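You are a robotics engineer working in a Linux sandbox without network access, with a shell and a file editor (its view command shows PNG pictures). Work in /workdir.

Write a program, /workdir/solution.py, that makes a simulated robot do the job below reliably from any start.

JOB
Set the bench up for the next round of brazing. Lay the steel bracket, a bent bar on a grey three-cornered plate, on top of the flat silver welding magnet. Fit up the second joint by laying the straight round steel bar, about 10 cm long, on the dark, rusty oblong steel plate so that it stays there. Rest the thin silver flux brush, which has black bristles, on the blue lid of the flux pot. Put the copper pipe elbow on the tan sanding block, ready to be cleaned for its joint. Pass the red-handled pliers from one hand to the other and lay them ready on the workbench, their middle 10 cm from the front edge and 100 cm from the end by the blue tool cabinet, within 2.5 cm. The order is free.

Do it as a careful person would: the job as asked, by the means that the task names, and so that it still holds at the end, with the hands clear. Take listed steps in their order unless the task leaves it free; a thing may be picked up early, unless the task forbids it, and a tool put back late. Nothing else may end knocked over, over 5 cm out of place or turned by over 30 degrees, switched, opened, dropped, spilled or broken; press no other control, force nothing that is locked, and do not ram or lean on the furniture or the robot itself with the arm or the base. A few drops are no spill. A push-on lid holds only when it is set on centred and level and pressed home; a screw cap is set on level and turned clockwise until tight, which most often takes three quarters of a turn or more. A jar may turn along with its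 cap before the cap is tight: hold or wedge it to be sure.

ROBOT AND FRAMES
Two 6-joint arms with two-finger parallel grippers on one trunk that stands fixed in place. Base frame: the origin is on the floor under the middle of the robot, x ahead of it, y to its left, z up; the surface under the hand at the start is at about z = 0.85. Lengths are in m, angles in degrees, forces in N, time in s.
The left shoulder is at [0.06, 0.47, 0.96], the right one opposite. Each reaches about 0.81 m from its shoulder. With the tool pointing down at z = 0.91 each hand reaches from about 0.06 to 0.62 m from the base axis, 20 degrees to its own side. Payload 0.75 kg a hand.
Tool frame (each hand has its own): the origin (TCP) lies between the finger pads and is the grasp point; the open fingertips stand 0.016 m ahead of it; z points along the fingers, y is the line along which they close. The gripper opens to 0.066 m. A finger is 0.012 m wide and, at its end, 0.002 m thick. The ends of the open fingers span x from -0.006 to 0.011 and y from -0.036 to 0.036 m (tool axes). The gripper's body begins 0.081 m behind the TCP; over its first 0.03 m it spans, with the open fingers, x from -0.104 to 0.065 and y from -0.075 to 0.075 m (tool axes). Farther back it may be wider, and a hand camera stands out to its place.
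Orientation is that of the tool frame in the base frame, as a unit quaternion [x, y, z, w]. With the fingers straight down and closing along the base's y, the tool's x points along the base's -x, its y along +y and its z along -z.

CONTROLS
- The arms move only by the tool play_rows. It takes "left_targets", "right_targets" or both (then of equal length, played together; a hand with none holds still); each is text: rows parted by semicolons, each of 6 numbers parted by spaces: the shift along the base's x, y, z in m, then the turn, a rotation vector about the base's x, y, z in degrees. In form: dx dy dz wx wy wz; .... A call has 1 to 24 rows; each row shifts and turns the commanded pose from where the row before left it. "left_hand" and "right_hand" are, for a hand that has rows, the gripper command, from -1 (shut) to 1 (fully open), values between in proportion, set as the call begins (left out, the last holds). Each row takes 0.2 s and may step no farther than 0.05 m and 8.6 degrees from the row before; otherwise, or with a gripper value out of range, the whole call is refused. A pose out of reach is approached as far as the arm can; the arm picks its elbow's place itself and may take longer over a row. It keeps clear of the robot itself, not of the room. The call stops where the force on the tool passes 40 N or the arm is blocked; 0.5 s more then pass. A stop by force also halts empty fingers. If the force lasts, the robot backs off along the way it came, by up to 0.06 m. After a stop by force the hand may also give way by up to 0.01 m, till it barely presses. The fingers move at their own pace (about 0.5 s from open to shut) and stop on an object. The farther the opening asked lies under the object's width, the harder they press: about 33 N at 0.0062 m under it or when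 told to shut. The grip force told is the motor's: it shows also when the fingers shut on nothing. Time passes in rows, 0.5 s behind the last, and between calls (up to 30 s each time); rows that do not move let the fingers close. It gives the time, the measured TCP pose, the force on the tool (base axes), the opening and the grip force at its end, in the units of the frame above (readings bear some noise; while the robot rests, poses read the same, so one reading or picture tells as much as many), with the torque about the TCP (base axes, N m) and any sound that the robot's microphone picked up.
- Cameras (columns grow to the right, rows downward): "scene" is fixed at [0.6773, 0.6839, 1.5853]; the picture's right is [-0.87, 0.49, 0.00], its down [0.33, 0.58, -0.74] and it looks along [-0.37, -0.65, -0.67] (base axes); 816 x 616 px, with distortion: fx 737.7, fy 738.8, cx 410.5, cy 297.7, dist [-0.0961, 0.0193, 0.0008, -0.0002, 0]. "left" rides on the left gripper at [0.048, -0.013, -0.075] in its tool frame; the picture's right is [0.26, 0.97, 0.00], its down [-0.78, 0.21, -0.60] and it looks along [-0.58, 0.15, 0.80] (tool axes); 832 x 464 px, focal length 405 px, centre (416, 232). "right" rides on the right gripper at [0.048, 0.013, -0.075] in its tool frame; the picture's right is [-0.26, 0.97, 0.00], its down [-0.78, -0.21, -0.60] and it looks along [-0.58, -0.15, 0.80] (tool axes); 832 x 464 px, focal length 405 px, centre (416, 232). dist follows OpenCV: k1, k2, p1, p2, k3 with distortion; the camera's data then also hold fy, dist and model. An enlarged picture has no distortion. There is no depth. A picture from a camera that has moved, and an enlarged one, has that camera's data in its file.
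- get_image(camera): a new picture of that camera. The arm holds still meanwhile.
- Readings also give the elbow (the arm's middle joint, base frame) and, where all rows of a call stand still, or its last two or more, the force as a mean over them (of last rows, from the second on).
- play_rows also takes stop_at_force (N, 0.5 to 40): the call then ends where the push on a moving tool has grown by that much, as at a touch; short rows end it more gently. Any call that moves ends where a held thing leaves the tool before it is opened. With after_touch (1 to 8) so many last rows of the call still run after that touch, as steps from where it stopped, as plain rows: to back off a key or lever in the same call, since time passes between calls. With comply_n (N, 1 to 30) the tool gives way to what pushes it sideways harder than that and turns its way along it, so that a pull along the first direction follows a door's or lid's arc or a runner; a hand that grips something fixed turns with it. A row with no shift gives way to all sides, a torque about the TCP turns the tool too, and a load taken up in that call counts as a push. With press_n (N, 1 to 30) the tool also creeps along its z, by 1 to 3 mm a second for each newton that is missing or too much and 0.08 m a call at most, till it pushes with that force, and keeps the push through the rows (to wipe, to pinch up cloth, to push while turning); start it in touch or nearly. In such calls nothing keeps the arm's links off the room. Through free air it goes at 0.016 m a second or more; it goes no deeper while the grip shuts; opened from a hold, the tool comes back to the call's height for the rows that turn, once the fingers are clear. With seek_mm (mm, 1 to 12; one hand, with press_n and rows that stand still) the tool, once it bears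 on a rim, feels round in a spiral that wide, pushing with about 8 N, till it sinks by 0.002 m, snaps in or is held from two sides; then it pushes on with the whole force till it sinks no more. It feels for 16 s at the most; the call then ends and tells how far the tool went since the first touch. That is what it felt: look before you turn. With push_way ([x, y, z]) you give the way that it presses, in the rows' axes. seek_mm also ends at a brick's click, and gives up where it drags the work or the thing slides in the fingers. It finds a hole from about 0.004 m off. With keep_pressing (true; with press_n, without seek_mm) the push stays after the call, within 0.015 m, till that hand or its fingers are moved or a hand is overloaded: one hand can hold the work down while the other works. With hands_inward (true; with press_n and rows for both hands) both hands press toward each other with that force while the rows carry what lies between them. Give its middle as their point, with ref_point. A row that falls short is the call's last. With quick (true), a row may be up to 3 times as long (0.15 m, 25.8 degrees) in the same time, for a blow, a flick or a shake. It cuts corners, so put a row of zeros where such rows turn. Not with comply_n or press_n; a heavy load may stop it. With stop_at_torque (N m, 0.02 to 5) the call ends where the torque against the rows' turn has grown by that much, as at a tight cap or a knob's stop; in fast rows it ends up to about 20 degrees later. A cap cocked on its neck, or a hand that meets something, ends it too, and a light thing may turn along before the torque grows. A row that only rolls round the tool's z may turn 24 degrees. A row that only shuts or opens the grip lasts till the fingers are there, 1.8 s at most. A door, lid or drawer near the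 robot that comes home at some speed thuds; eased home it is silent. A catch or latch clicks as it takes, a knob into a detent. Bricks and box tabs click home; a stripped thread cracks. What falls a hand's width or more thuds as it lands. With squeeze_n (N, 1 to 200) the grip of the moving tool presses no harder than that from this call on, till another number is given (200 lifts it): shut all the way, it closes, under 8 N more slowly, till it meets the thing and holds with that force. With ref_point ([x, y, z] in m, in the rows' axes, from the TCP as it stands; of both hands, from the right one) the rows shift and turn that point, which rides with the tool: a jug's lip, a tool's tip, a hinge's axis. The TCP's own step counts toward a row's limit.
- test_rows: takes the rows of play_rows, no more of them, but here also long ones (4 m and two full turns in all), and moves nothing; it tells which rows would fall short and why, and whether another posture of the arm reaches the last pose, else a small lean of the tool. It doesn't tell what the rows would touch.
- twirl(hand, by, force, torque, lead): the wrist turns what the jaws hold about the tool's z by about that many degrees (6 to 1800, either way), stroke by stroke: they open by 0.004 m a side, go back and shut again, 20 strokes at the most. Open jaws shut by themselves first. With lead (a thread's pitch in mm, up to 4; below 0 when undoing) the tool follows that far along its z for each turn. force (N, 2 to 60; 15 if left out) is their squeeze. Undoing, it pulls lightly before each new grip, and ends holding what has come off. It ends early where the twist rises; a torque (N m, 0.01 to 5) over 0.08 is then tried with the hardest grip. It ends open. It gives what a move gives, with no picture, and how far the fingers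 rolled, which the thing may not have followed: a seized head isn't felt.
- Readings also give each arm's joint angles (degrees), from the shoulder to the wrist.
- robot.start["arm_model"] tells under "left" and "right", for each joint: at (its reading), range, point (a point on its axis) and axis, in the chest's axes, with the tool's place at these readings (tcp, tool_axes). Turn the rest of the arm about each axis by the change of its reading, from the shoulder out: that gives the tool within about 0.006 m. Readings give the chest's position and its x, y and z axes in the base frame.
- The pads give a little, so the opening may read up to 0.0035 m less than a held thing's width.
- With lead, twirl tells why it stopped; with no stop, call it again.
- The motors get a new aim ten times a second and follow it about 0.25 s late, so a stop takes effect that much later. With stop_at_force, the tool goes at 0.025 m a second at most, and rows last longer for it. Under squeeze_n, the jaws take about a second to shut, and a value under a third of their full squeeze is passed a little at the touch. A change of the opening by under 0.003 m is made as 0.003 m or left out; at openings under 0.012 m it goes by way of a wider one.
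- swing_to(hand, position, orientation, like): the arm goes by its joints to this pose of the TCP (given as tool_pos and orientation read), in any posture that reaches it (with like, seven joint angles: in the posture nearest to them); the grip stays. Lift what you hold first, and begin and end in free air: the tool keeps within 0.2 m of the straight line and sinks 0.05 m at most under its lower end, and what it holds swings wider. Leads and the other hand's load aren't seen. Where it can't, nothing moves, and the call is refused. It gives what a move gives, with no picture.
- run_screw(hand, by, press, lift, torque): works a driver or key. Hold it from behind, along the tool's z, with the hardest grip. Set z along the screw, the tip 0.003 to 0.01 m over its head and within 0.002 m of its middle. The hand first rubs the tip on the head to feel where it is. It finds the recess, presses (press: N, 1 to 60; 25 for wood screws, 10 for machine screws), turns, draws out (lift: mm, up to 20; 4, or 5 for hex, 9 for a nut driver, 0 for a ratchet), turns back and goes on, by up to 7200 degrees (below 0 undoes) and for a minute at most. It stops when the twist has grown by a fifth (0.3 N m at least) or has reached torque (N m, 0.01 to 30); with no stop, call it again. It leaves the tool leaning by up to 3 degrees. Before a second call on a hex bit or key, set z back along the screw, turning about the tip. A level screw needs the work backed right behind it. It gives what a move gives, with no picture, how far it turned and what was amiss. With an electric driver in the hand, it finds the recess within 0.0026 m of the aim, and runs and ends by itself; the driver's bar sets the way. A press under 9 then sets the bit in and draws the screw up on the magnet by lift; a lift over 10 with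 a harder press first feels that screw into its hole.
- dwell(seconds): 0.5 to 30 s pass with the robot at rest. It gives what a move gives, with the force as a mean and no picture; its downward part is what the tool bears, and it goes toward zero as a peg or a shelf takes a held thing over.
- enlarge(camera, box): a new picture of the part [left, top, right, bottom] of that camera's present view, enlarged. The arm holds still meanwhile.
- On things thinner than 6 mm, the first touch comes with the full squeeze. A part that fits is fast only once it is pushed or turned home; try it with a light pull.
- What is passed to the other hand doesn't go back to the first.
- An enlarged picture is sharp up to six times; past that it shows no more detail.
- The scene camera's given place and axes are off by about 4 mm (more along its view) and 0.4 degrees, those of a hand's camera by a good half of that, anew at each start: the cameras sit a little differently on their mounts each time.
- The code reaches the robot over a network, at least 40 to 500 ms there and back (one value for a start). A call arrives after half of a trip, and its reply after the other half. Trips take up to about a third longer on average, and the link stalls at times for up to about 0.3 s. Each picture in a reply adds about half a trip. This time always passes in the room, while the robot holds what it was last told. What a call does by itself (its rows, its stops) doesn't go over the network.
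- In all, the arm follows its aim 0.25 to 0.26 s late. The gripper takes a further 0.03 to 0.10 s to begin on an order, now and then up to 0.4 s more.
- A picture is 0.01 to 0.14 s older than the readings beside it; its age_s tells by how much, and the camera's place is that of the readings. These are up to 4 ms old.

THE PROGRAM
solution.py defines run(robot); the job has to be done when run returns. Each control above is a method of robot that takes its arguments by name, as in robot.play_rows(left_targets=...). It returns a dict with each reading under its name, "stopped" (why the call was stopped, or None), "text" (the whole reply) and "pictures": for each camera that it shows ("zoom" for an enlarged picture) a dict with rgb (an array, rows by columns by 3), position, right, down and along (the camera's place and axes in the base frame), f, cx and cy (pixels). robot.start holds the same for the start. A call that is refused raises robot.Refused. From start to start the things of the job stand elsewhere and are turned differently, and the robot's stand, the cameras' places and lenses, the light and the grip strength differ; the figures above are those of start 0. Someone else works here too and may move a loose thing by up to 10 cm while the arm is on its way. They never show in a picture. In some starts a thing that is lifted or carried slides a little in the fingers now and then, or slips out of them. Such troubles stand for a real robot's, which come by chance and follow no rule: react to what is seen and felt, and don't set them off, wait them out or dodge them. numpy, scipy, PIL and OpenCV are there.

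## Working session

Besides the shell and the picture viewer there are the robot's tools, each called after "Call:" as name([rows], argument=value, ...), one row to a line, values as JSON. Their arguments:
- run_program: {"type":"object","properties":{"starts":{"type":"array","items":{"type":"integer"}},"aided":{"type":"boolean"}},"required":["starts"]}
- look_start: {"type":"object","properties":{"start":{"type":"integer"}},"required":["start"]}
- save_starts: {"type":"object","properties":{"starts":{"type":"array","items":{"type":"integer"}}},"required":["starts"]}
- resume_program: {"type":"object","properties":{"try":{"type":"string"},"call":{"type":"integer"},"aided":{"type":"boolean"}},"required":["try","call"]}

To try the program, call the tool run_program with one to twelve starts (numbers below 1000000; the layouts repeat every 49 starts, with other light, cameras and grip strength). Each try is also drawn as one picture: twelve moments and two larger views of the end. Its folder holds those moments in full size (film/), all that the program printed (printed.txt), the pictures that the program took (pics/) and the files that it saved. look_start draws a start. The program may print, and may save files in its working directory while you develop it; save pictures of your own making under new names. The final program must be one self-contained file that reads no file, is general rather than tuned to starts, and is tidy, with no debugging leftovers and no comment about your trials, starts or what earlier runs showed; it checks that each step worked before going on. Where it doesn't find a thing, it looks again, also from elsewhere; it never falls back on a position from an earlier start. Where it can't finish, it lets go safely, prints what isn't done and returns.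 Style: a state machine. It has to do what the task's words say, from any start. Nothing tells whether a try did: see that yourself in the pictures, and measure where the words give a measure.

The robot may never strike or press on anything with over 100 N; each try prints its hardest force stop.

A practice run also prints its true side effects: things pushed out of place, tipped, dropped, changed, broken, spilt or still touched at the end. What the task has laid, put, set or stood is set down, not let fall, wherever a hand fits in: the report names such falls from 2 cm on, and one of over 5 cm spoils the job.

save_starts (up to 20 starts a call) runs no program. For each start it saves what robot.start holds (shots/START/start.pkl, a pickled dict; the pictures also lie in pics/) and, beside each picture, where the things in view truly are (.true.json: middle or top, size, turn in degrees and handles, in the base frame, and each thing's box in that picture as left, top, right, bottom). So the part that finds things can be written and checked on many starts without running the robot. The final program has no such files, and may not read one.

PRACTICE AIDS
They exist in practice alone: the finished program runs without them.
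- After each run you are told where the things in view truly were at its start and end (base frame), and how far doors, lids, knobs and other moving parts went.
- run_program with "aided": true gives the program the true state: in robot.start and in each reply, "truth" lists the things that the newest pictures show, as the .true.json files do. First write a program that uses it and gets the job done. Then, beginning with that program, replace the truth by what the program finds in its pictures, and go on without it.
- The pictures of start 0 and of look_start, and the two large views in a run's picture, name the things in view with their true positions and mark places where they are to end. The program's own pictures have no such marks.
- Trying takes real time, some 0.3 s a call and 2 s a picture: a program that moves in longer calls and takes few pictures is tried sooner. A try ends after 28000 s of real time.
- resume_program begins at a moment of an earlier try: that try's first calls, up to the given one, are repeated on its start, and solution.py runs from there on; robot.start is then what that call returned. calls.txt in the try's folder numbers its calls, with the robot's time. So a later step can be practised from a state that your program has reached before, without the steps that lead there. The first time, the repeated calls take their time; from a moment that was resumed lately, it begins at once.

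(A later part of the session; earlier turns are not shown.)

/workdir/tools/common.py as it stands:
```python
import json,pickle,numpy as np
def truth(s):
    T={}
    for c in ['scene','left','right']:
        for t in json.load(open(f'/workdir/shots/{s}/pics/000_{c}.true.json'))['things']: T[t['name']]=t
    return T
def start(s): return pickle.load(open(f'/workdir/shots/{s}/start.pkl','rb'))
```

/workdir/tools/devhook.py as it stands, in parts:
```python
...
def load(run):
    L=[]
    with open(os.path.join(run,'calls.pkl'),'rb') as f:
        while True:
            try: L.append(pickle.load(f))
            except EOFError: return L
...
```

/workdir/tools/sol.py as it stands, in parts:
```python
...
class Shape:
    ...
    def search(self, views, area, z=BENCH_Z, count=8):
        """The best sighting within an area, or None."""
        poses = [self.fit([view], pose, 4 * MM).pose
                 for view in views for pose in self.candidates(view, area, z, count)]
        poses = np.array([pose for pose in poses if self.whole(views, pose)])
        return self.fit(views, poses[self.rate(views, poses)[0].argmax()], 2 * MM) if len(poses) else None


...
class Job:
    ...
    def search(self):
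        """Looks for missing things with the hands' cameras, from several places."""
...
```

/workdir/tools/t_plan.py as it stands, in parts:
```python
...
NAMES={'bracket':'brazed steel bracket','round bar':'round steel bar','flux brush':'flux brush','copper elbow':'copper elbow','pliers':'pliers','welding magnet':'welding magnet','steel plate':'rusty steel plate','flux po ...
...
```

```bash
cd /workdir; cat > tools/touches.py <<'E'
"""all touch-downs of recorded runs: heights and forces on the way, and how far the load truly fell after"""
import sys,glob,re,pickle; sys.path.insert(0,'/workdir/tools')
import numpy as np
from t_plan import NAMES
out=[]
for run in sorted(sum((glob.glob('/workdir/runs/%s_*'%a) for a in sys.argv[1:]),[])):
    L=[]
    with open(run+'/calls.pkl','rb') as f:
        while True:
            try: n,k,r=pickle.load(f)
            except EOFError: break
            if isinstance(r,dict): r.pop('pictures',None)
            L.append((n,k,r))
    st=thing=None
    for l in open(run+'/log.txt'):
        if '== ' in l: st=l.split()[2]
        m=re.search(r'follow (bracket|round bar|flux brush|copper elbow|pliers)',l)
        if m and st in('approach','pick'): thing=m[1]
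        m=re.match(r'(\d+)\|  touch (.) off \S+ \S+ (\S+) .* calls (\d+)',l)
        if not m: continue
        n,h,z,c=int(m[1]),{'l':'left','r':'right'}[m[2]],float(m[3]),int(m[4])
        z0=L[n][2][h+'_tool_pos'][2]; seq=[((L[i][2][h+'_tool_pos'][2]-z0)*1000+z,L[i][2][h+'_contact_force'][2]) for i in range(n-c+2,n+1)]
        tz=lambda i:next((t['centre'][2]*1000 for t in L[i][2].get('truth') or [] if t['name']==NAMES[thing]),np.nan)
        p=L[n][2][h+'_tool_pos']; reach=np.hypot(p[0]-.06,abs(p[1]*(1 if h=='left' else -1)-.47))
        out.append(dict(run=run.split('/')[-1],n=n,st=st,thing=thing,z=z,seq=seq,reach=reach,fell=tz(n)-tz(min(n+6,len(L)-1)) if st!='pick' else 0))
pickle.dump(out,open('/tmp/touches.pkl','wb'))
E
python3 tools/touches.py 019 020 021; python3 - <<'E'
import pickle,numpy as np
T=pickle.load(open('/tmp/touches.pkl','rb'))
for st in('pick','set_down'):
    A=[t for t in T if t['st']==st]; print(st,len(A),'z pct',np.percentile([t['z'] for t in A],[0,5,25,50,75,95,100]).round(1),'F',np.percentile([t['seq'][-1][1] for t in A],[0,5,25,50,75,95,100]).round(1))
    for t in sorted(A,key=lambda t:t['seq'][-1][1])[:22]+[t for t in A if t['fell']>2 or (st=='pick' and t['z']>4)]:
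        print(' ',t['run'],t['n'],t['thing'][-5:],'r%.2f'%t['reach'],'fell %.0f'%t['fell'],' '.join('%.1f/%.0f'%s for s in t['seq'][-6:]))
E
```

```text
pick 185 z pct [-2.6 -1.6 -0.4  1.1  2.3  3.9  6.3] F [-4.4  6.2 10.7 12.9 14.6 17.5 19.9]
  021_start61 194 elbow r0.65 fell 0 11.0/5 5.2/6 0.5/6 0.9/-4 1.1/-4
  020_start39 221 acket r0.60 fell 0 10.2/6 3.2/5 2.0/-4 2.5/-3
  019_start32 228 liers r0.35 fell 0 9.7/6 4.9/6 1.9/5 1.4/-4 0.9/-2 0.4/-2
  019_start16 113 elbow r0.53 fell 0 8.8/6 4.2/5 4.1/-2 4.2/-1
  021_start55 206 liers r0.67 fell 0 7.8/5 5.5/6 6.3/2
  020_start38 275 liers r0.59 fell 0 8.7/5 4.2/6 3.7/2 -1.4/2 -0.6/1 -1.2/3
  020_start38 71 elbow r0.61 fell 0 10.1/6 3.5/6 2.4/7 2.6/4
  021_start55 261 liers r0.67 fell 0 3.7/2 3.2/4 3.2/5
  021_start55 171 acket r0.55 fell 0 10.1/5 4.0/5 1.6/5 0.8/7 0.7/6
  021_start59 232 liers r0.57 fell 0 3.8/7 1.8/6 -1.1/6 -2.7/9 -2.3/8 -1.9/6
  020_start15 215 brush r0.48 fell 0 10.9/8 4.6/6 1.1/7 0.7/4 0.9/6
  019_start30 278 elbow r0.59 fell 0 8.2/5 3.5/6 2.6/-2 -0.7/4 -0.7/6 -0.8/8
  020_start33 182 liers r0.69 fell 0 7.7/2 3.0/4 0.8/6 0.7/4 0.7/8
  019_start32 324 elbow r0.49 fell 0 6.7/3 3.4/5 1.1/6 -0.8/4 -0.2/-0 -0.9/8
  020_start36 118 elbow r0.51 fell 0 9.1/5 3.5/6 0.7/5 -1.1/6 -1.3/8 -1.3/8
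  019_start30 223 liers r0.43 fell 0 3.9/6 1.7/1 1.2/3 -0.9/9 -0.9/5 -1.0/8
  019_start15 383 brush r0.48 fell 0 9.6/6 3.5/6 1.8/10 1.9/6 2.0/8
  021_start61 273 liers r0.61 fell 0 9.5/1 3.9/5 4.4/-2 -0.2/8 -0.4/8 -0.4/8
  019_start16 150 elbow r0.63 fell 0 18.8/-2 9.6/5 2.9/4 1.0/6 0.3/7 0.2/9
  019_start31 194 acket r0.41 fell 0 9.5/5 3.6/6 1.3/6 0.7/7 0.7/9
  019_start31 238 liers r0.63 fell 0 19.9/-1 9.9/5 4.3/5 3.7/8 3.6/9
  020_start13 187 elbow r0.67 fell 0 9.9/6 4.9/5 3.8/7 3.7/6 3.7/9
  019_start16 113 elbow r0.53 fell 0 8.8/6 4.2/5 4.1/-2 4.2/-1
  019_start19 255 elbow r0.59 fell 0 8.9/4 5.7/6 4.7/6 4.6/9 4.6/12
  019_start24 69 d bar r0.29 fell 0 8.9/8 4.3/7 4.1/14
  019_start24 212 brush r0.48 fell 0 8.2/4 4.8/6 4.4/12 4.3/14
  019_start31 33 d bar r0.37 fell 0 8.2/6 4.9/6 4.4/12 4.1/18
  021_start52 210 elbow r0.61 fell 0 6.3/5 4.7/5 4.5/10 4.7/11
  021_start55 206 liers r0.67 fell 0 7.8/5 5.5/6 6.3/2
  021_start72 286 acket r0.45 fell 0 9.1/6 4.5/9 4.4/9 4.4/12
set_down 167 z pct [-1.4 -0.7  0.8  2.1  3.8  6.5 10.8] F [-2.4  1.6  7.   9.1 12.6 16.3 19.1]
  019_start30 111 d bar r0.52 fell 5 16.3/4 24.1/-8 17.9/-2 7.4/-0 3.8/1 5.2/-2
  019_start32 83 acket r0.48 fell 0 20.0/4 9.1/4 4.3/6 1.3/5 0.8/-1 0.4/-1
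  019_start32 338 elbow r0.61 fell 2 8.6/6 4.3/6 1.5/3 1.4/-2 1.4/-1
  020_start39 156 brush r0.61 fell 3 9.0/6 3.0/5 3.5/-1 2.8/-0
  020_start15 85 d bar r0.48 fell 1 7.4/7 4.7/6 1.0/6 0.5/-0 0.2/0
  020_start39 48 d bar r0.55 fell 7 6.3/5 3.2/4 5.1/0
  021_start88 273 acket r0.69 fell 0 12.0/6 4.6/6 3.6/8 3.5/8 3.5/1
  019_start24 47 acket r0.59 fell 0 7.9/6 4.8/5 3.5/9 4.1/1
  019_start16 88 d bar r0.56 fell 0 9.2/6 4.7/6 2.3/6 -0.0/8 0.1/2 -0.1/2
  020_start36 132 elbow r0.65 fell 3 8.2/5 3.6/7 4.1/1 -0.6/5 0.4/2
  020_start39 197 elbow r0.71 fell 3 10.4/5 5.9/6 2.8/5 0.7/5 -0.5/6 1.6/2
  021_start59 91 elbow r0.69 fell 4 10.1/6 3.6/5 3.9/-1 3.1/2
  019_start25 133 elbow r0.66 fell -1 10.2/6 4.4/6 3.5/1 3.0/7 3.2/2
  019_start21 79 acket r0.63 fell 0 10.1/6 3.3/5 1.7/5 1.1/0 0.9/2
  019_start15 203 liers r0.66 fell 0 9.8/4 2.8/6 3.4/1 3.0/2
  019_start30 253 liers r0.68 fell 5 20.8/0 6.6/3 4.2/4 4.1/3 4.1/2
  020_start36 181 brush r0.59 fell 0 8.5/7 3.5/7 3.3/-1 3.3/3
  019_start21 246 liers r0.61 fell 0 6.0/2 6.3/4 5.8/3
  021_start37 258 liers r0.70 fell 9 12.2/3 4.9/5 5.1/3 4.6/3
  021_start61 340 liers r0.70 fell 0 14.0/-10 22.4/-10 14.3/2 6.4/4 6.1/2 5.3/4
  021_start33 201 liers r0.66 fell 1 9.7/4 4.2/4 3.4/5 3.3/4
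  021_start61 52 acket r0.53 fell 0 4.1/5 1.6/6 1.1/5 -0.2/10 -0.3/4 -0.1/4
  019_start16 269 liers r0.70 fell 3 10.5/4 6.0/7 5.9/7 5.8/6
  019_start25 90 elbow r0.44 fell 4 10.3/6 4.2/7 1.4/7 1.5/3 1.5/13
  019_start30 111 d bar r0.52 fell 5 16.3/4 24.1/-8 17.9/-2 7.4/-0 3.8/1 5.2/-2
  019_start30 253 liers r0.68 fell 5 20.8/0 6.6/3 4.2/4 4.1/3 4.1/2
  019_start31 264 liers r0.61 fell 5 8.7/3 8.2/8
  020_start13 299 liers r0.58 fell 5 9.5/4 4.3/5 4.4/5 4.4/7
  020_start15 192 liers r0.66 fell 5 20.9/4 8.5/4 4.4/3 2.8/5 2.8/6 2.7/7
  020_start33 267 brush r0.51 fell 55 10.2/7 8.7/18
  020_start33 297 brush r0.51 fell 54 9.8/8 8.8/18
  020_start33 338 brush r0.48 fell 52 9.6/7 5.8/8 4.7/10 4.7/11 4.8/13
  020_start33 381 brush r0.63 fell 57 10.2/6 9.1/9 5.4/10 5.4/10 5.4/12
  020_start34 198 liers r0.62 fell 7 9.5/4 3.6/3 1.3/5 1.3/5 1.2/9
  020_start35 207 liers r0.62 fell 3 9.7/4 4.3/4 2.1/4 1.2/5 1.2/7 1.4/8
  020_start36 132 elbow r0.65 fell 3 8.2/5 3.6/7 4.1/1 -0.6/5 0.4/2
  020_start36 264 liers r0.65 fell 5 9.3/4 3.9/3 2.1/4 1.0/5 1.0/5 1.4/8
  020_start37 52 acket r0.56 fell 3 3.9/5 2.1/6 0.9/9 -0.1/11 -0.1/10 0.0/13
  020_start39 48 d bar r0.55 fell 7 6.3/5 3.2/4 5.1/0
  020_start39 156 brush r0.61 fell 3 9.0/6 3.0/5 3.5/-1 2.8/-0
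  020_start39 197 elbow r0.71 fell 3 10.4/5 5.9/6 2.8/5 0.7/5 -0.5/6 1.6/2
  020_start9 226 liers r0.68 fell 5 8.8/5 4.1/6 4.1/2 3.9/10
  021_start37 258 liers r0.70 fell 9 12.2/3 4.9/5 5.1/3 4.6/3
  021_start59 91 elbow r0.69 fell 4 10.1/6 3.6/5 3.9/-1 3.1/2
  021_start75 230 liers r0.70 fell 4 23.5/-10 18.5/-7 9.3/3 5.4/4 5.3/5 5.2/6
```

```bash
cd /workdir && cat build.sh && wc -l src/*.py && cat src/p2_motion.py
```

```text
#!/bin/sh
# build.sh [dev]: joins the parts into solution.py
cd /workdir; cat src/p1_vision.py src/p2_motion.py src/p3_plan.py src/p4_job.py > solution.py
[ "$1" = dev ] && cat src/dev.py >> solution.py
cat src/p1_vision.py src/p2_motion.py src/p3_plan.py src/p4_job.py > tools/sol.py
python3 -c "import ast;ast.parse(open('/workdir/solution.py').read())"; wc -l solution.py
    9 src/dev.py
   52 src/exp_grips.py
  630 src/p1_vision.py
  398 src/p2_motion.py
  354 src/p3_plan.py
  489 src/p4_job.py
 1932 total


# ---------------------------------------------------------------------------------------------
# The hand, in mm in the tool frame.

class Mishap(Exception):
    """A step has not gone as planned."""


def tool_axes(yaw, tilt, lean=0.0):
    """Fingers down, their tips swung forward by `tilt` and sideways by `lean`."""
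    return Rotation.from_euler("ZXY", (yaw, lean, 180 - tilt), degrees=True).as_matrix()


def prism(*sections):
    """The corners of a body between two sections (x from, x to, y from, y to, z)."""
    return np.array([[[(x, y, z) for y in (y0, y1)] for x in (x0, x1)]
                     for x0, x1, y0, y1, z in sections], float) * MM


def box(x0, x1, y0, y1, z0, z1):
    return prism((x0, x1, y0, y1, z0), (x0, x1, y0, y1, z1))


def skin(corners, spacing):
    """Points all over a prism's faces."""
    blends = []
    for axis in range(3):
        length = np.linalg.norm(np.diff(corners, axis=axis), axis=-1).max()
        shares = np.linspace(0, 1, int(np.ceil(length / spacing)) + 1)
        blends.append(np.c_[1 - shares, shares])
    points = np.einsum("ai,bj,ck,ijkx->abcx", *blends, corners)
    outer = np.ones(points.shape[:3], bool)
    outer[1:-1, 1:-1, 1:-1] = False
    return points[outer]


FINGER = [prism((-4, 9, 0, 2.5, 16), (-11, 15, 1, 10, -4)),
          prism((-11, 15, 1, 10, -4), (-27, 29, 3, 27, -50)),
          prism((-27, 29, 3, 27, -50), (-22, 22, 3, 27, -76))]
BODY = [box(-30, 30, -77, 77, -75, -110), box(38, 65, -26, 26, -70, -100), box(-32, 32, -32, 32, -110, -235),
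        box(-112, -55, -26, 26, -88, -142), box(-55, -30, -15, 15, -112, -140)]
FINGER_SKIN = np.concatenate([skin(part, spacing * MM) for part, spacing in zip(FINGER, (5, 10, 14))])
BODY_SKIN = np.concatenate([skin(part, 15 * MM) for part in BODY])
FINGERTIP = FINGER[0][0].reshape(-1, 3)
WIDEST = 66 * MM


def both_fingers(points, opening):
    points = points.reshape(-1, 3) + (0, opening / 2, 0)
    return [points, points * (1, -1, 1)]


def hand_skin(opening):
    return np.concatenate(both_fingers(FINGER_SKIN, opening) + [BODY_SKIN])


def allowance(points):
    """How far points of the hand may lie from where they are thought to be."""
    return 1.5 * MM + 0.03 * np.linalg.norm(points, axis=1)


# ---------------------------------------------------------------------------------------------
# The arms.

class Posture:
    """How an arm stands when its readings give this pose."""

    UPPER, FORE, HAND, CRANK = 0.306, 0.300, 0.200, 11.3
    FRICTION = np.array([0.17, 0.42, 0.50, 0.30, 0.33, 0.15])               # degrees
    FRICTION_PER_TORQUE = np.array([0.0, 0.09, 0.0, 0.0, 0.0, 0.0])         # degrees per N m
    SAG = np.array([0.0, 0.175, 0.07, 0.3, 0.3, 0.0])

    def __init__(self, shoulder, pose):
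        self.shoulder, self.pose = shoulder, pose
        self.wrist = pose[:3, 3] - self.HAND * pose[:3, 2]
        x, y, z = self.wrist - shoulder
        self.heading, self.span = np.arctan2(y, x), np.sqrt(x * x + y * y + z * z)
        pitch, excess = np.arctan2(np.hypot(x, y), z), self.UPPER ** 2 - self.FORE ** 2
        upper = pitch - np.arccos(np.clip((self.span ** 2 + excess) / (2 * self.UPPER * self.span), -1, 1))
        fore = pitch + np.arccos(np.clip((self.span ** 2 - excess) / (2 * self.FORE * self.span), -1, 1))
        ahead = np.array([np.cos(self.heading), np.sin(self.heading), 0.0])
        self.elbow = shoulder + self.UPPER * (np.sin(upper) * ahead + np.cos(upper) * UP)
        self.links = np.array([np.cos(fore) * ahead - np.sin(fore) * UP, (-ahead[1], ahead[0], 0.0),
                               np.sin(fore) * ahead + np.cos(fore) * UP])
        local = self.links @ pose[:3, :3]
        self.angles = np.degrees([self.heading, upper, fore - upper, np.arctan2(local[1, 2], local[0, 2]),
                                  np.arccos(np.clip(local[2, 2], -1, 1)),
                                  np.arctan2(local[2, 1], -local[2, 0])]) + (0, -self.CRANK, self.CRANK, 0, 0, 0)

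    @classmethod
    def tool_pose(cls, shoulder, angles):
        heading, upper, elbow, twist, bend, roll = angles
        wrist = shoulder + spin("z", heading) @ (cls.UPPER * spin("y", upper + cls.CRANK)[:, 2]
                                                 + cls.FORE * spin("y", upper + elbow)[:, 2])
        axes = spin("ZY", (heading, upper + elbow)) @ spin("ZYZ", (twist, bend, roll))
        return frame(wrist + cls.HAND * axes[:, 2], axes)

    def leeway(self):
        """For each limit: 1 or more well clear of it, 0 as near as is planned, about -0.3 at it."""
        heading, upper, _, twist, bend, roll = self.angles
        return np.array([(0.590 - self.span) / 0.045, (self.span - 0.16) / 0.08, (68 - upper) / 6,
                         (upper + 75) / 20, (120 - abs(heading)) / 20, (100 - abs(twist)) / 50,
                         (bend - 12) / 20, (123 - bend) / 10, (168 - abs(roll)) / 25,
                         (np.hypot(*(self.wrist - self.shoulder)[:2]) - 0.12) / 0.08])

    def strain(self, least=0.0):
        """0 for an easy posture, more near a limit, infinite with less than the least leeway."""
        leeway = self.leeway()
        stretch = 5 * ramp(self.span, 0.560, 0.590)     # the joints' friction then reads as a great force
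        return np.inf if leeway.min() < least else 2 * (np.maximum(1 - leeway, 0) ** 2).sum() + stretch

    def yaw(self):
        """The tool's yaw, counted on through full turns as the last joint goes."""
        about = self.angles[0] - self.angles[5]
        return about + wrap(np.degrees(np.arctan2(-self.pose[0, 1], self.pose[1, 1])) - about)

    def bones(self):
        """Points along the middle of the upper arm and the forearm."""
        return np.r_[np.linspace(self.shoulder, self.elbow, 8), np.linspace(self.elbow, self.wrist, 10)]

    def sleeve(self):
        """Points all round the upper arm and the forearm."""
        ring = 0.045 * np.r_[np.eye(3), -np.eye(3)]
        return (self.bones()[:, None] + ring).reshape(-1, 3)

    def joints(self):
        """The joints' axes, and a point on each."""
        twist = np.radians(self.angles[3])
        bend_axis = np.cos(twist) * self.links[1] - np.sin(twist) * self.links[0]
        return (np.array([UP, self.links[1], self.links[1], self.links[2], bend_axis, self.pose[:3, 2]]),
                np.array([self.shoulder, self.shoulder, self.elbow] + [self.wrist] * 3))

    def jacobian(self):
        axes, pivots = self.joints()
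        return np.c_[np.cross(axes, self.pose[:3, 3] - pivots), axes].T

    def lag(self, directions):
        """By how many degrees weight and friction keep joints that move so from their commands."""
        axes, pivots = self.joints()
        middles = (self.shoulder + self.elbow) / 2, (self.elbow + self.wrist) / 2, (self.wrist + self.pose[:3, 3]) / 2
        torques = sum(np.cross(middle - pivots, -weight * UP) * (np.arange(6) < borne)[:, None]
                      for middle, weight, borne in zip(middles, (7.8, 7.8, 9.8), (2, 3, 6)))
        torques = (torques * axes).sum(1)
        return directions * (self.FRICTION + self.FRICTION_PER_TORQUE * np.abs(torques)) - self.SAG * torques


def spot_jacobian(camera, spots, pivot):
    """How spots seen on the bench move with a twist of the camera about a pivot."""
    rays = spots - camera
    moves = np.concatenate([np.tile(np.eye(3), (len(spots), 1, 1)),
                            np.cross(np.eye(3), (spots - pivot)[:, None])], 1)
    moves -= moves[..., 2:] * (rays / rays[:, 2:])[:, None]
    return moves[..., :2].transpose(0, 2, 1).reshape(-1, 6)


class Calibration:
    """A Kalman filter for how far the hands are from their readings, and the map from the room.

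    The unknowns are in units of their usual sizes: six for the fixed camera and, for each arm,
    offsets and sags of the joints, a twist of the hand, one of its camera and a passing rest.
    """

    DEGREE = np.radians(1.0)
    SCENE = np.repeat([5 * MM, 0.4 * DEGREE], 3)
    HAND = np.repeat([8 * MM, 0.5 * DEGREE], 3)
    MOUNT = np.repeat([1.5 * MM, 0.25 * DEGREE], 3)
    REST = np.repeat([1.0 * MM, 0.3 * DEGREE], 3)
    NOISE = np.repeat([0.7 * MM, 0.3 * DEGREE], 3)
    PER_ARM = 27

    def __init__(self, scene_position):
        self.scene_position = scene_position
        self.values = np.zeros(6 + 2 * self.PER_ARM)
        self.spread = np.eye(len(self.values))
        self.last = {}

    def map_error(self, spots):
        return -spot_jacobian(self.scene_position, spots, self.scene_position) * self.SCENE

    def on_map(self, spot):
        """Where a spot on the bench lies on the map."""
        return spot + np.r_[self.map_error(spot[None]) @ self.values[:6], 0]

    def kept(self, arm, posture):
        """The share of the passing rest that holds at this posture."""
        change = posture.angles - self.last.get(arm, np.inf)
        return np.exp(-0.5 * (change ** 2).sum() / 25 ** 2)

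    def effects(self, arm, posture, camera):
        """The twist of the tool, or of the tool as its camera tells it, for each unknown."""
        tool, jacobian = posture.pose[:3, 3], posture.jacobian()
        axes = np.kron(np.eye(2), posture.pose[:3, :3])
        spots = np.r_[tool[:2], BENCH_Z] + 0.06 * STAR
        above = np.r_[tool[:2], max(tool[2], BENCH_Z) + 0.08]
        effects = np.zeros((6, len(self.values)))
        effects[:, :6] = np.linalg.lstsq(spot_jacobian(above, spots, tool), self.map_error(spots), None)[0]
        sagging = jacobian[:, [1, 2, 4]]
        effects[:, self.own(arm)] = np.c_[
            jacobian * 2 * self.DEGREE, sagging * sagging[2] * 2 * self.DEGREE, axes * self.HAND,
            axes * self.MOUNT * camera, np.diag(self.REST) * self.kept(arm, posture)]
        return effects

    def own(self, arm):
        first = 6 + self.PER_ARM * (arm.side == "right")
        return slice(first, first + self.PER_ARM)

    def error(self, arm, posture, camera=False, mapped=True):
        first = 0 if mapped else 6
        return self.effects(arm, posture, camera)[:, first:] @ self.values[first:]

    def doubt(self, arm, posture):
        """By how many degrees the camera may be turned from where it is expected."""
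        effects = self.effects(arm, posture, True)[3:]
        return 2.5 * np.degrees(np.sqrt(np.diag(effects @ self.spread @ effects.T).max()))

    def learn(self, arm, camera, fix):
        """Takes in how a fix differs from the camera's pose as read, unless it is far out."""
        posture = arm.posture
        twist = twist_between(posture.pose, fix.view.pose @ np.linalg.inv(camera) @ posture.pose)
        lever = np.eye(6)
        lever[:3, 3:] = np.cross(np.eye(3), posture.pose[:3, 3] - camera[:3, 3]).T
        noise = lever @ fix.spread @ lever.T + np.diag(self.NOISE ** 2)
        kept, stop = np.ones(len(self.values)), self.own(arm).stop
        kept[stop - 6:stop] = self.kept(arm, posture)
        self.values *= kept
        self.spread = self.spread * np.outer(kept, kept) + np.diag(1 - kept ** 2)
        self.last[arm] = posture.angles
        effects = self.effects(arm, posture, True)
        surprise = twist - effects @ self.values
        weight = np.linalg.inv(effects @ self.spread @ effects.T + noise)
        if surprise @ weight @ surprise > 120:
            return False
        gain = self.spread @ effects.T @ weight
        self.values += gain @ surprise
        self.spread -= gain @ effects @ self.spread
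        return True


class Arm:
    """One arm. Its poses are given on the map; only `reading` is as the robot reports it."""

    BRISK, CAREFUL, GENTLE = (0.040, 8.0), (0.022, 6.0), (0.006, 3.0)      # m and degrees a row
    PLAY = np.array([0.08, 0.08, 0.12, 0.25, 0.25, 0.25])                  # no joint turns back for less

    def __init__(self, robot, side, readings, calibration):
        self.robot, self.side, self.readings, self.calibration = robot, side, readings, calibration
        self.shoulder = np.add(readings["chest position"], readings["arm_model"][side]["point"][1])
        self.sign, self.partner = np.sign(self.shoulder[1]), None
        camera = View.of(readings["pictures"][side], 1.0)
        self.camera = camera.at(np.linalg.inv(self.reading) @ camera.pose)      # in the tool frame
        self.forget_command()

    @property
    def reading(self):
        axes = Rotation.from_quat(self.readings[f"{self.side}_orientation"]).as_matrix()
        return frame(self.readings[f"{self.side}_tool_pos"], axes)

    @property
    def posture(self):
        return Posture(self.shoulder, self.reading)

    @property
    def pose(self):
        return nudged(self.reading, self.calibration.error(self, self.posture))

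    @property
    def width(self):
        return self.readings[f"{self.side}_width"]

    @property
    def push(self):
        """The upward force on the tool, with the joints' friction."""
        return self.readings[f"{self.side}_contact_force"][2]

    def posture_for(self, pose):
        posture = Posture(self.shoulder, pose)
        for _ in range(2):
            posture = Posture(self.shoulder, nudged(pose, -self.calibration.error(self, posture)))
        return posture

    def way(self, start, end, pace):
        """Poses from one to the other, easing in and out, without passing the last joint's stop."""
        yaws = [Posture(self.shoulder, pose).yaw() for pose in (start, end)]
        first, last = (spin("z", -yaw) @ pose[:3, :3] for yaw, pose in zip(yaws, (start, end)))
        bend = Rotation.from_matrix(last @ first.T).as_rotvec()
        shift, turn = end[:3, 3] - start[:3, 3], yaws[1] - yaws[0]
        rows = max(np.linalg.norm(shift) / pace[0], np.linalg.norm(np.degrees(bend) + turn * UP) / pace[1])
        shares = np.r_[0, 0.4, np.ones(int(rows)), 0.6].cumsum() if rows > 1 else np.arange(2.0)
        return [frame(start[:3, 3] + share * shift,
                      spin("z", yaws[0] + share * turn) @ Rotation.from_rotvec(share * bend).as_matrix() @ first)
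                for share in shares / shares[-1]]

    def play(self, commands, **more):
        """Takes the commanded pose through these poses, in rows that are short enough."""
        rows = []
        for command in commands:
            row = twist_between(self.command, command) * np.repeat([1, np.degrees(1)], 3)
            count = 1 + int(max(np.linalg.norm(row[:3]) / 0.049, np.linalg.norm(row[3:]) / 8.5))
            rows += [" ".join(f"{value:.5f}" for value in row / count)] * count
            self.command = command
        for first in range(0, len(rows), 24):
            targets = {f"{self.side}_targets": ";".join(rows[first:first + 24])}
            self.readings.update(self.robot.play_rows(**targets, **more))
            if self.readings["stopped"]:
                self.forget_command()
                self.partner.forget_command()
                raise Mishap(f"the {self.side} arm stopped: {self.readings['stopped']}")

    def forget_command(self):
        """Takes a guess for the commanded pose."""
        self.directions, self.offsets, self.anchored = np.zeros(6), np.zeros(6), False
        self.command = Posture.tool_pose(self.shoulder, self.posture.angles + self.posture.lag(0))

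    def anchor(self):
        """In free air: makes the commanded pose the one that is guessed."""
        if not self.anchored:
            self.forget_command()
            self.readings.update(self.robot.swing_to(
                hand=self.side, position=self.command[:3, 3].tolist(), like=self.readings[f"{self.side}_joint angles"],
                orientation=Rotation.from_matrix(self.command[:3, :3]).as_quat().tolist()))
            self.anchored = True

    def commands_for(self, poses):
        """What leads the readings through these poses: each joint is commanded ahead by its lag."""
        angles, commands = self.posture.angles, []
        for pose in poses:
            posture = Posture(self.shoulder, pose)
            change = posture.angles - angles
            directions = np.where(np.abs(change) > self.PLAY, np.sign(change), self.directions)
            if not commands and (directions != self.directions).any():
                commands.append(angles + self.posture.lag(directions))
            angles = np.where(change * directions > 0, posture.angles, angles)
            self.directions = directions
            commands.append(angles + posture.lag(directions))
        return [Posture.tool_pose(self.shoulder, command + self.offsets) for command in commands]

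    def move(self, goal, pace, tolerance=np.inf):
        """Goes straight to a pose through free air, and mends up to three times what is left of it."""
        target = self.posture_for(goal).pose
        for _ in range(4):
            self.play(self.commands_for(self.way(self.reading, target, pace)[1:]))
            lag = Posture(self.shoulder, self.command).angles - self.posture.angles
            self.offsets = np.clip(lag - self.posture.lag(self.directions), -2.5, 2.5)
            self.anchored &= np.abs(self.offsets).max() < 2.0
            left = distance_between(self.reading, target)
            if left > 50 * MM:
                self.anchored = False
                self.anchor()
                raise Mishap(f"the {self.side} arm has fallen short")
            if left < tolerance:
                break

    def touch_down(self, goal):
        """Sinks till the fingertips or the load rest on something. Gives the height over the goal."""
        self.move(shifted(goal, 20 * MM * UP), self.GENTLE, 3 * MM)
        self.move(shifted(goal, 9 * MM * UP), self.GENTLE)
        least = np.clip(np.linalg.norm((goal[:3, 3] - self.shoulder)[:2]) / 200, MM, 2 * MM)
        aim, free, short = self.reading, np.clip(self.push, 6, 10), 0.0
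        height = self.pose[2, 3] - goal[2, 3]
        while height > -14 * MM:
            step = np.clip(height - 4 * MM, least, 3 * least)
            aim, before = shifted(aim, -step * UP), height
            self.play(self.commands_for([aim]))
            height = self.pose[2, 3] - goal[2, 3]
            short += step - (before - height)
            if before - height > 0.8 * MM:
                short = np.clip(short, 0, 0.9 * MM)
            if short > 3 * MM or (short > 0.8 * MM and self.push > free + 6):
                return height
        raise Mishap(f"the {self.side} hand has met no surface")

    def relax(self):
        """Takes most of the push off what the hand rests on, without lifting it."""
        posture = self.posture
        self.play([Posture.tool_pose(self.shoulder, posture.angles + posture.lag(-0.4 * self.directions) + self.offsets)])

    def ease_off(self):
        """Raises the command bit by bit, till the hand just leaves what it presses on."""
        height = self.reading[2, 3]
        command = self.commands_for([shifted(self.reading, 4 * MM * UP)])[-1]
        for short in np.arange(7, -8, -1.5) * MM:
            self.play([shifted(command, -short * UP)])
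            if self.reading[2, 3] > height + 0.4 * MM:
                break

    def set_opening(self, opening):
        self.play([self.command] * 3, **{f"{self.side}_hand": float(np.clip(2 * opening / WIDEST - 1, -1, 1))})

    def solids(self, fingers_only=False):
        """Convex sets of points that cover the arm as it stands."""
        pose, posture = self.pose, self.posture
        solids = [carry(pose, points) for part in FINGER for points in both_fingers(part, self.width)]
        if not fingers_only:
            cube = box(-45, 45, -45, 45, -45, 45).reshape(-1, 3)
            solids += [carry(pose, part.reshape(-1, 3)) for part in BODY]
            solids += [np.r_[cube + posture.elbow, cube + end] for end in (posture.shoulder, posture.wrist)]
        return solids
```

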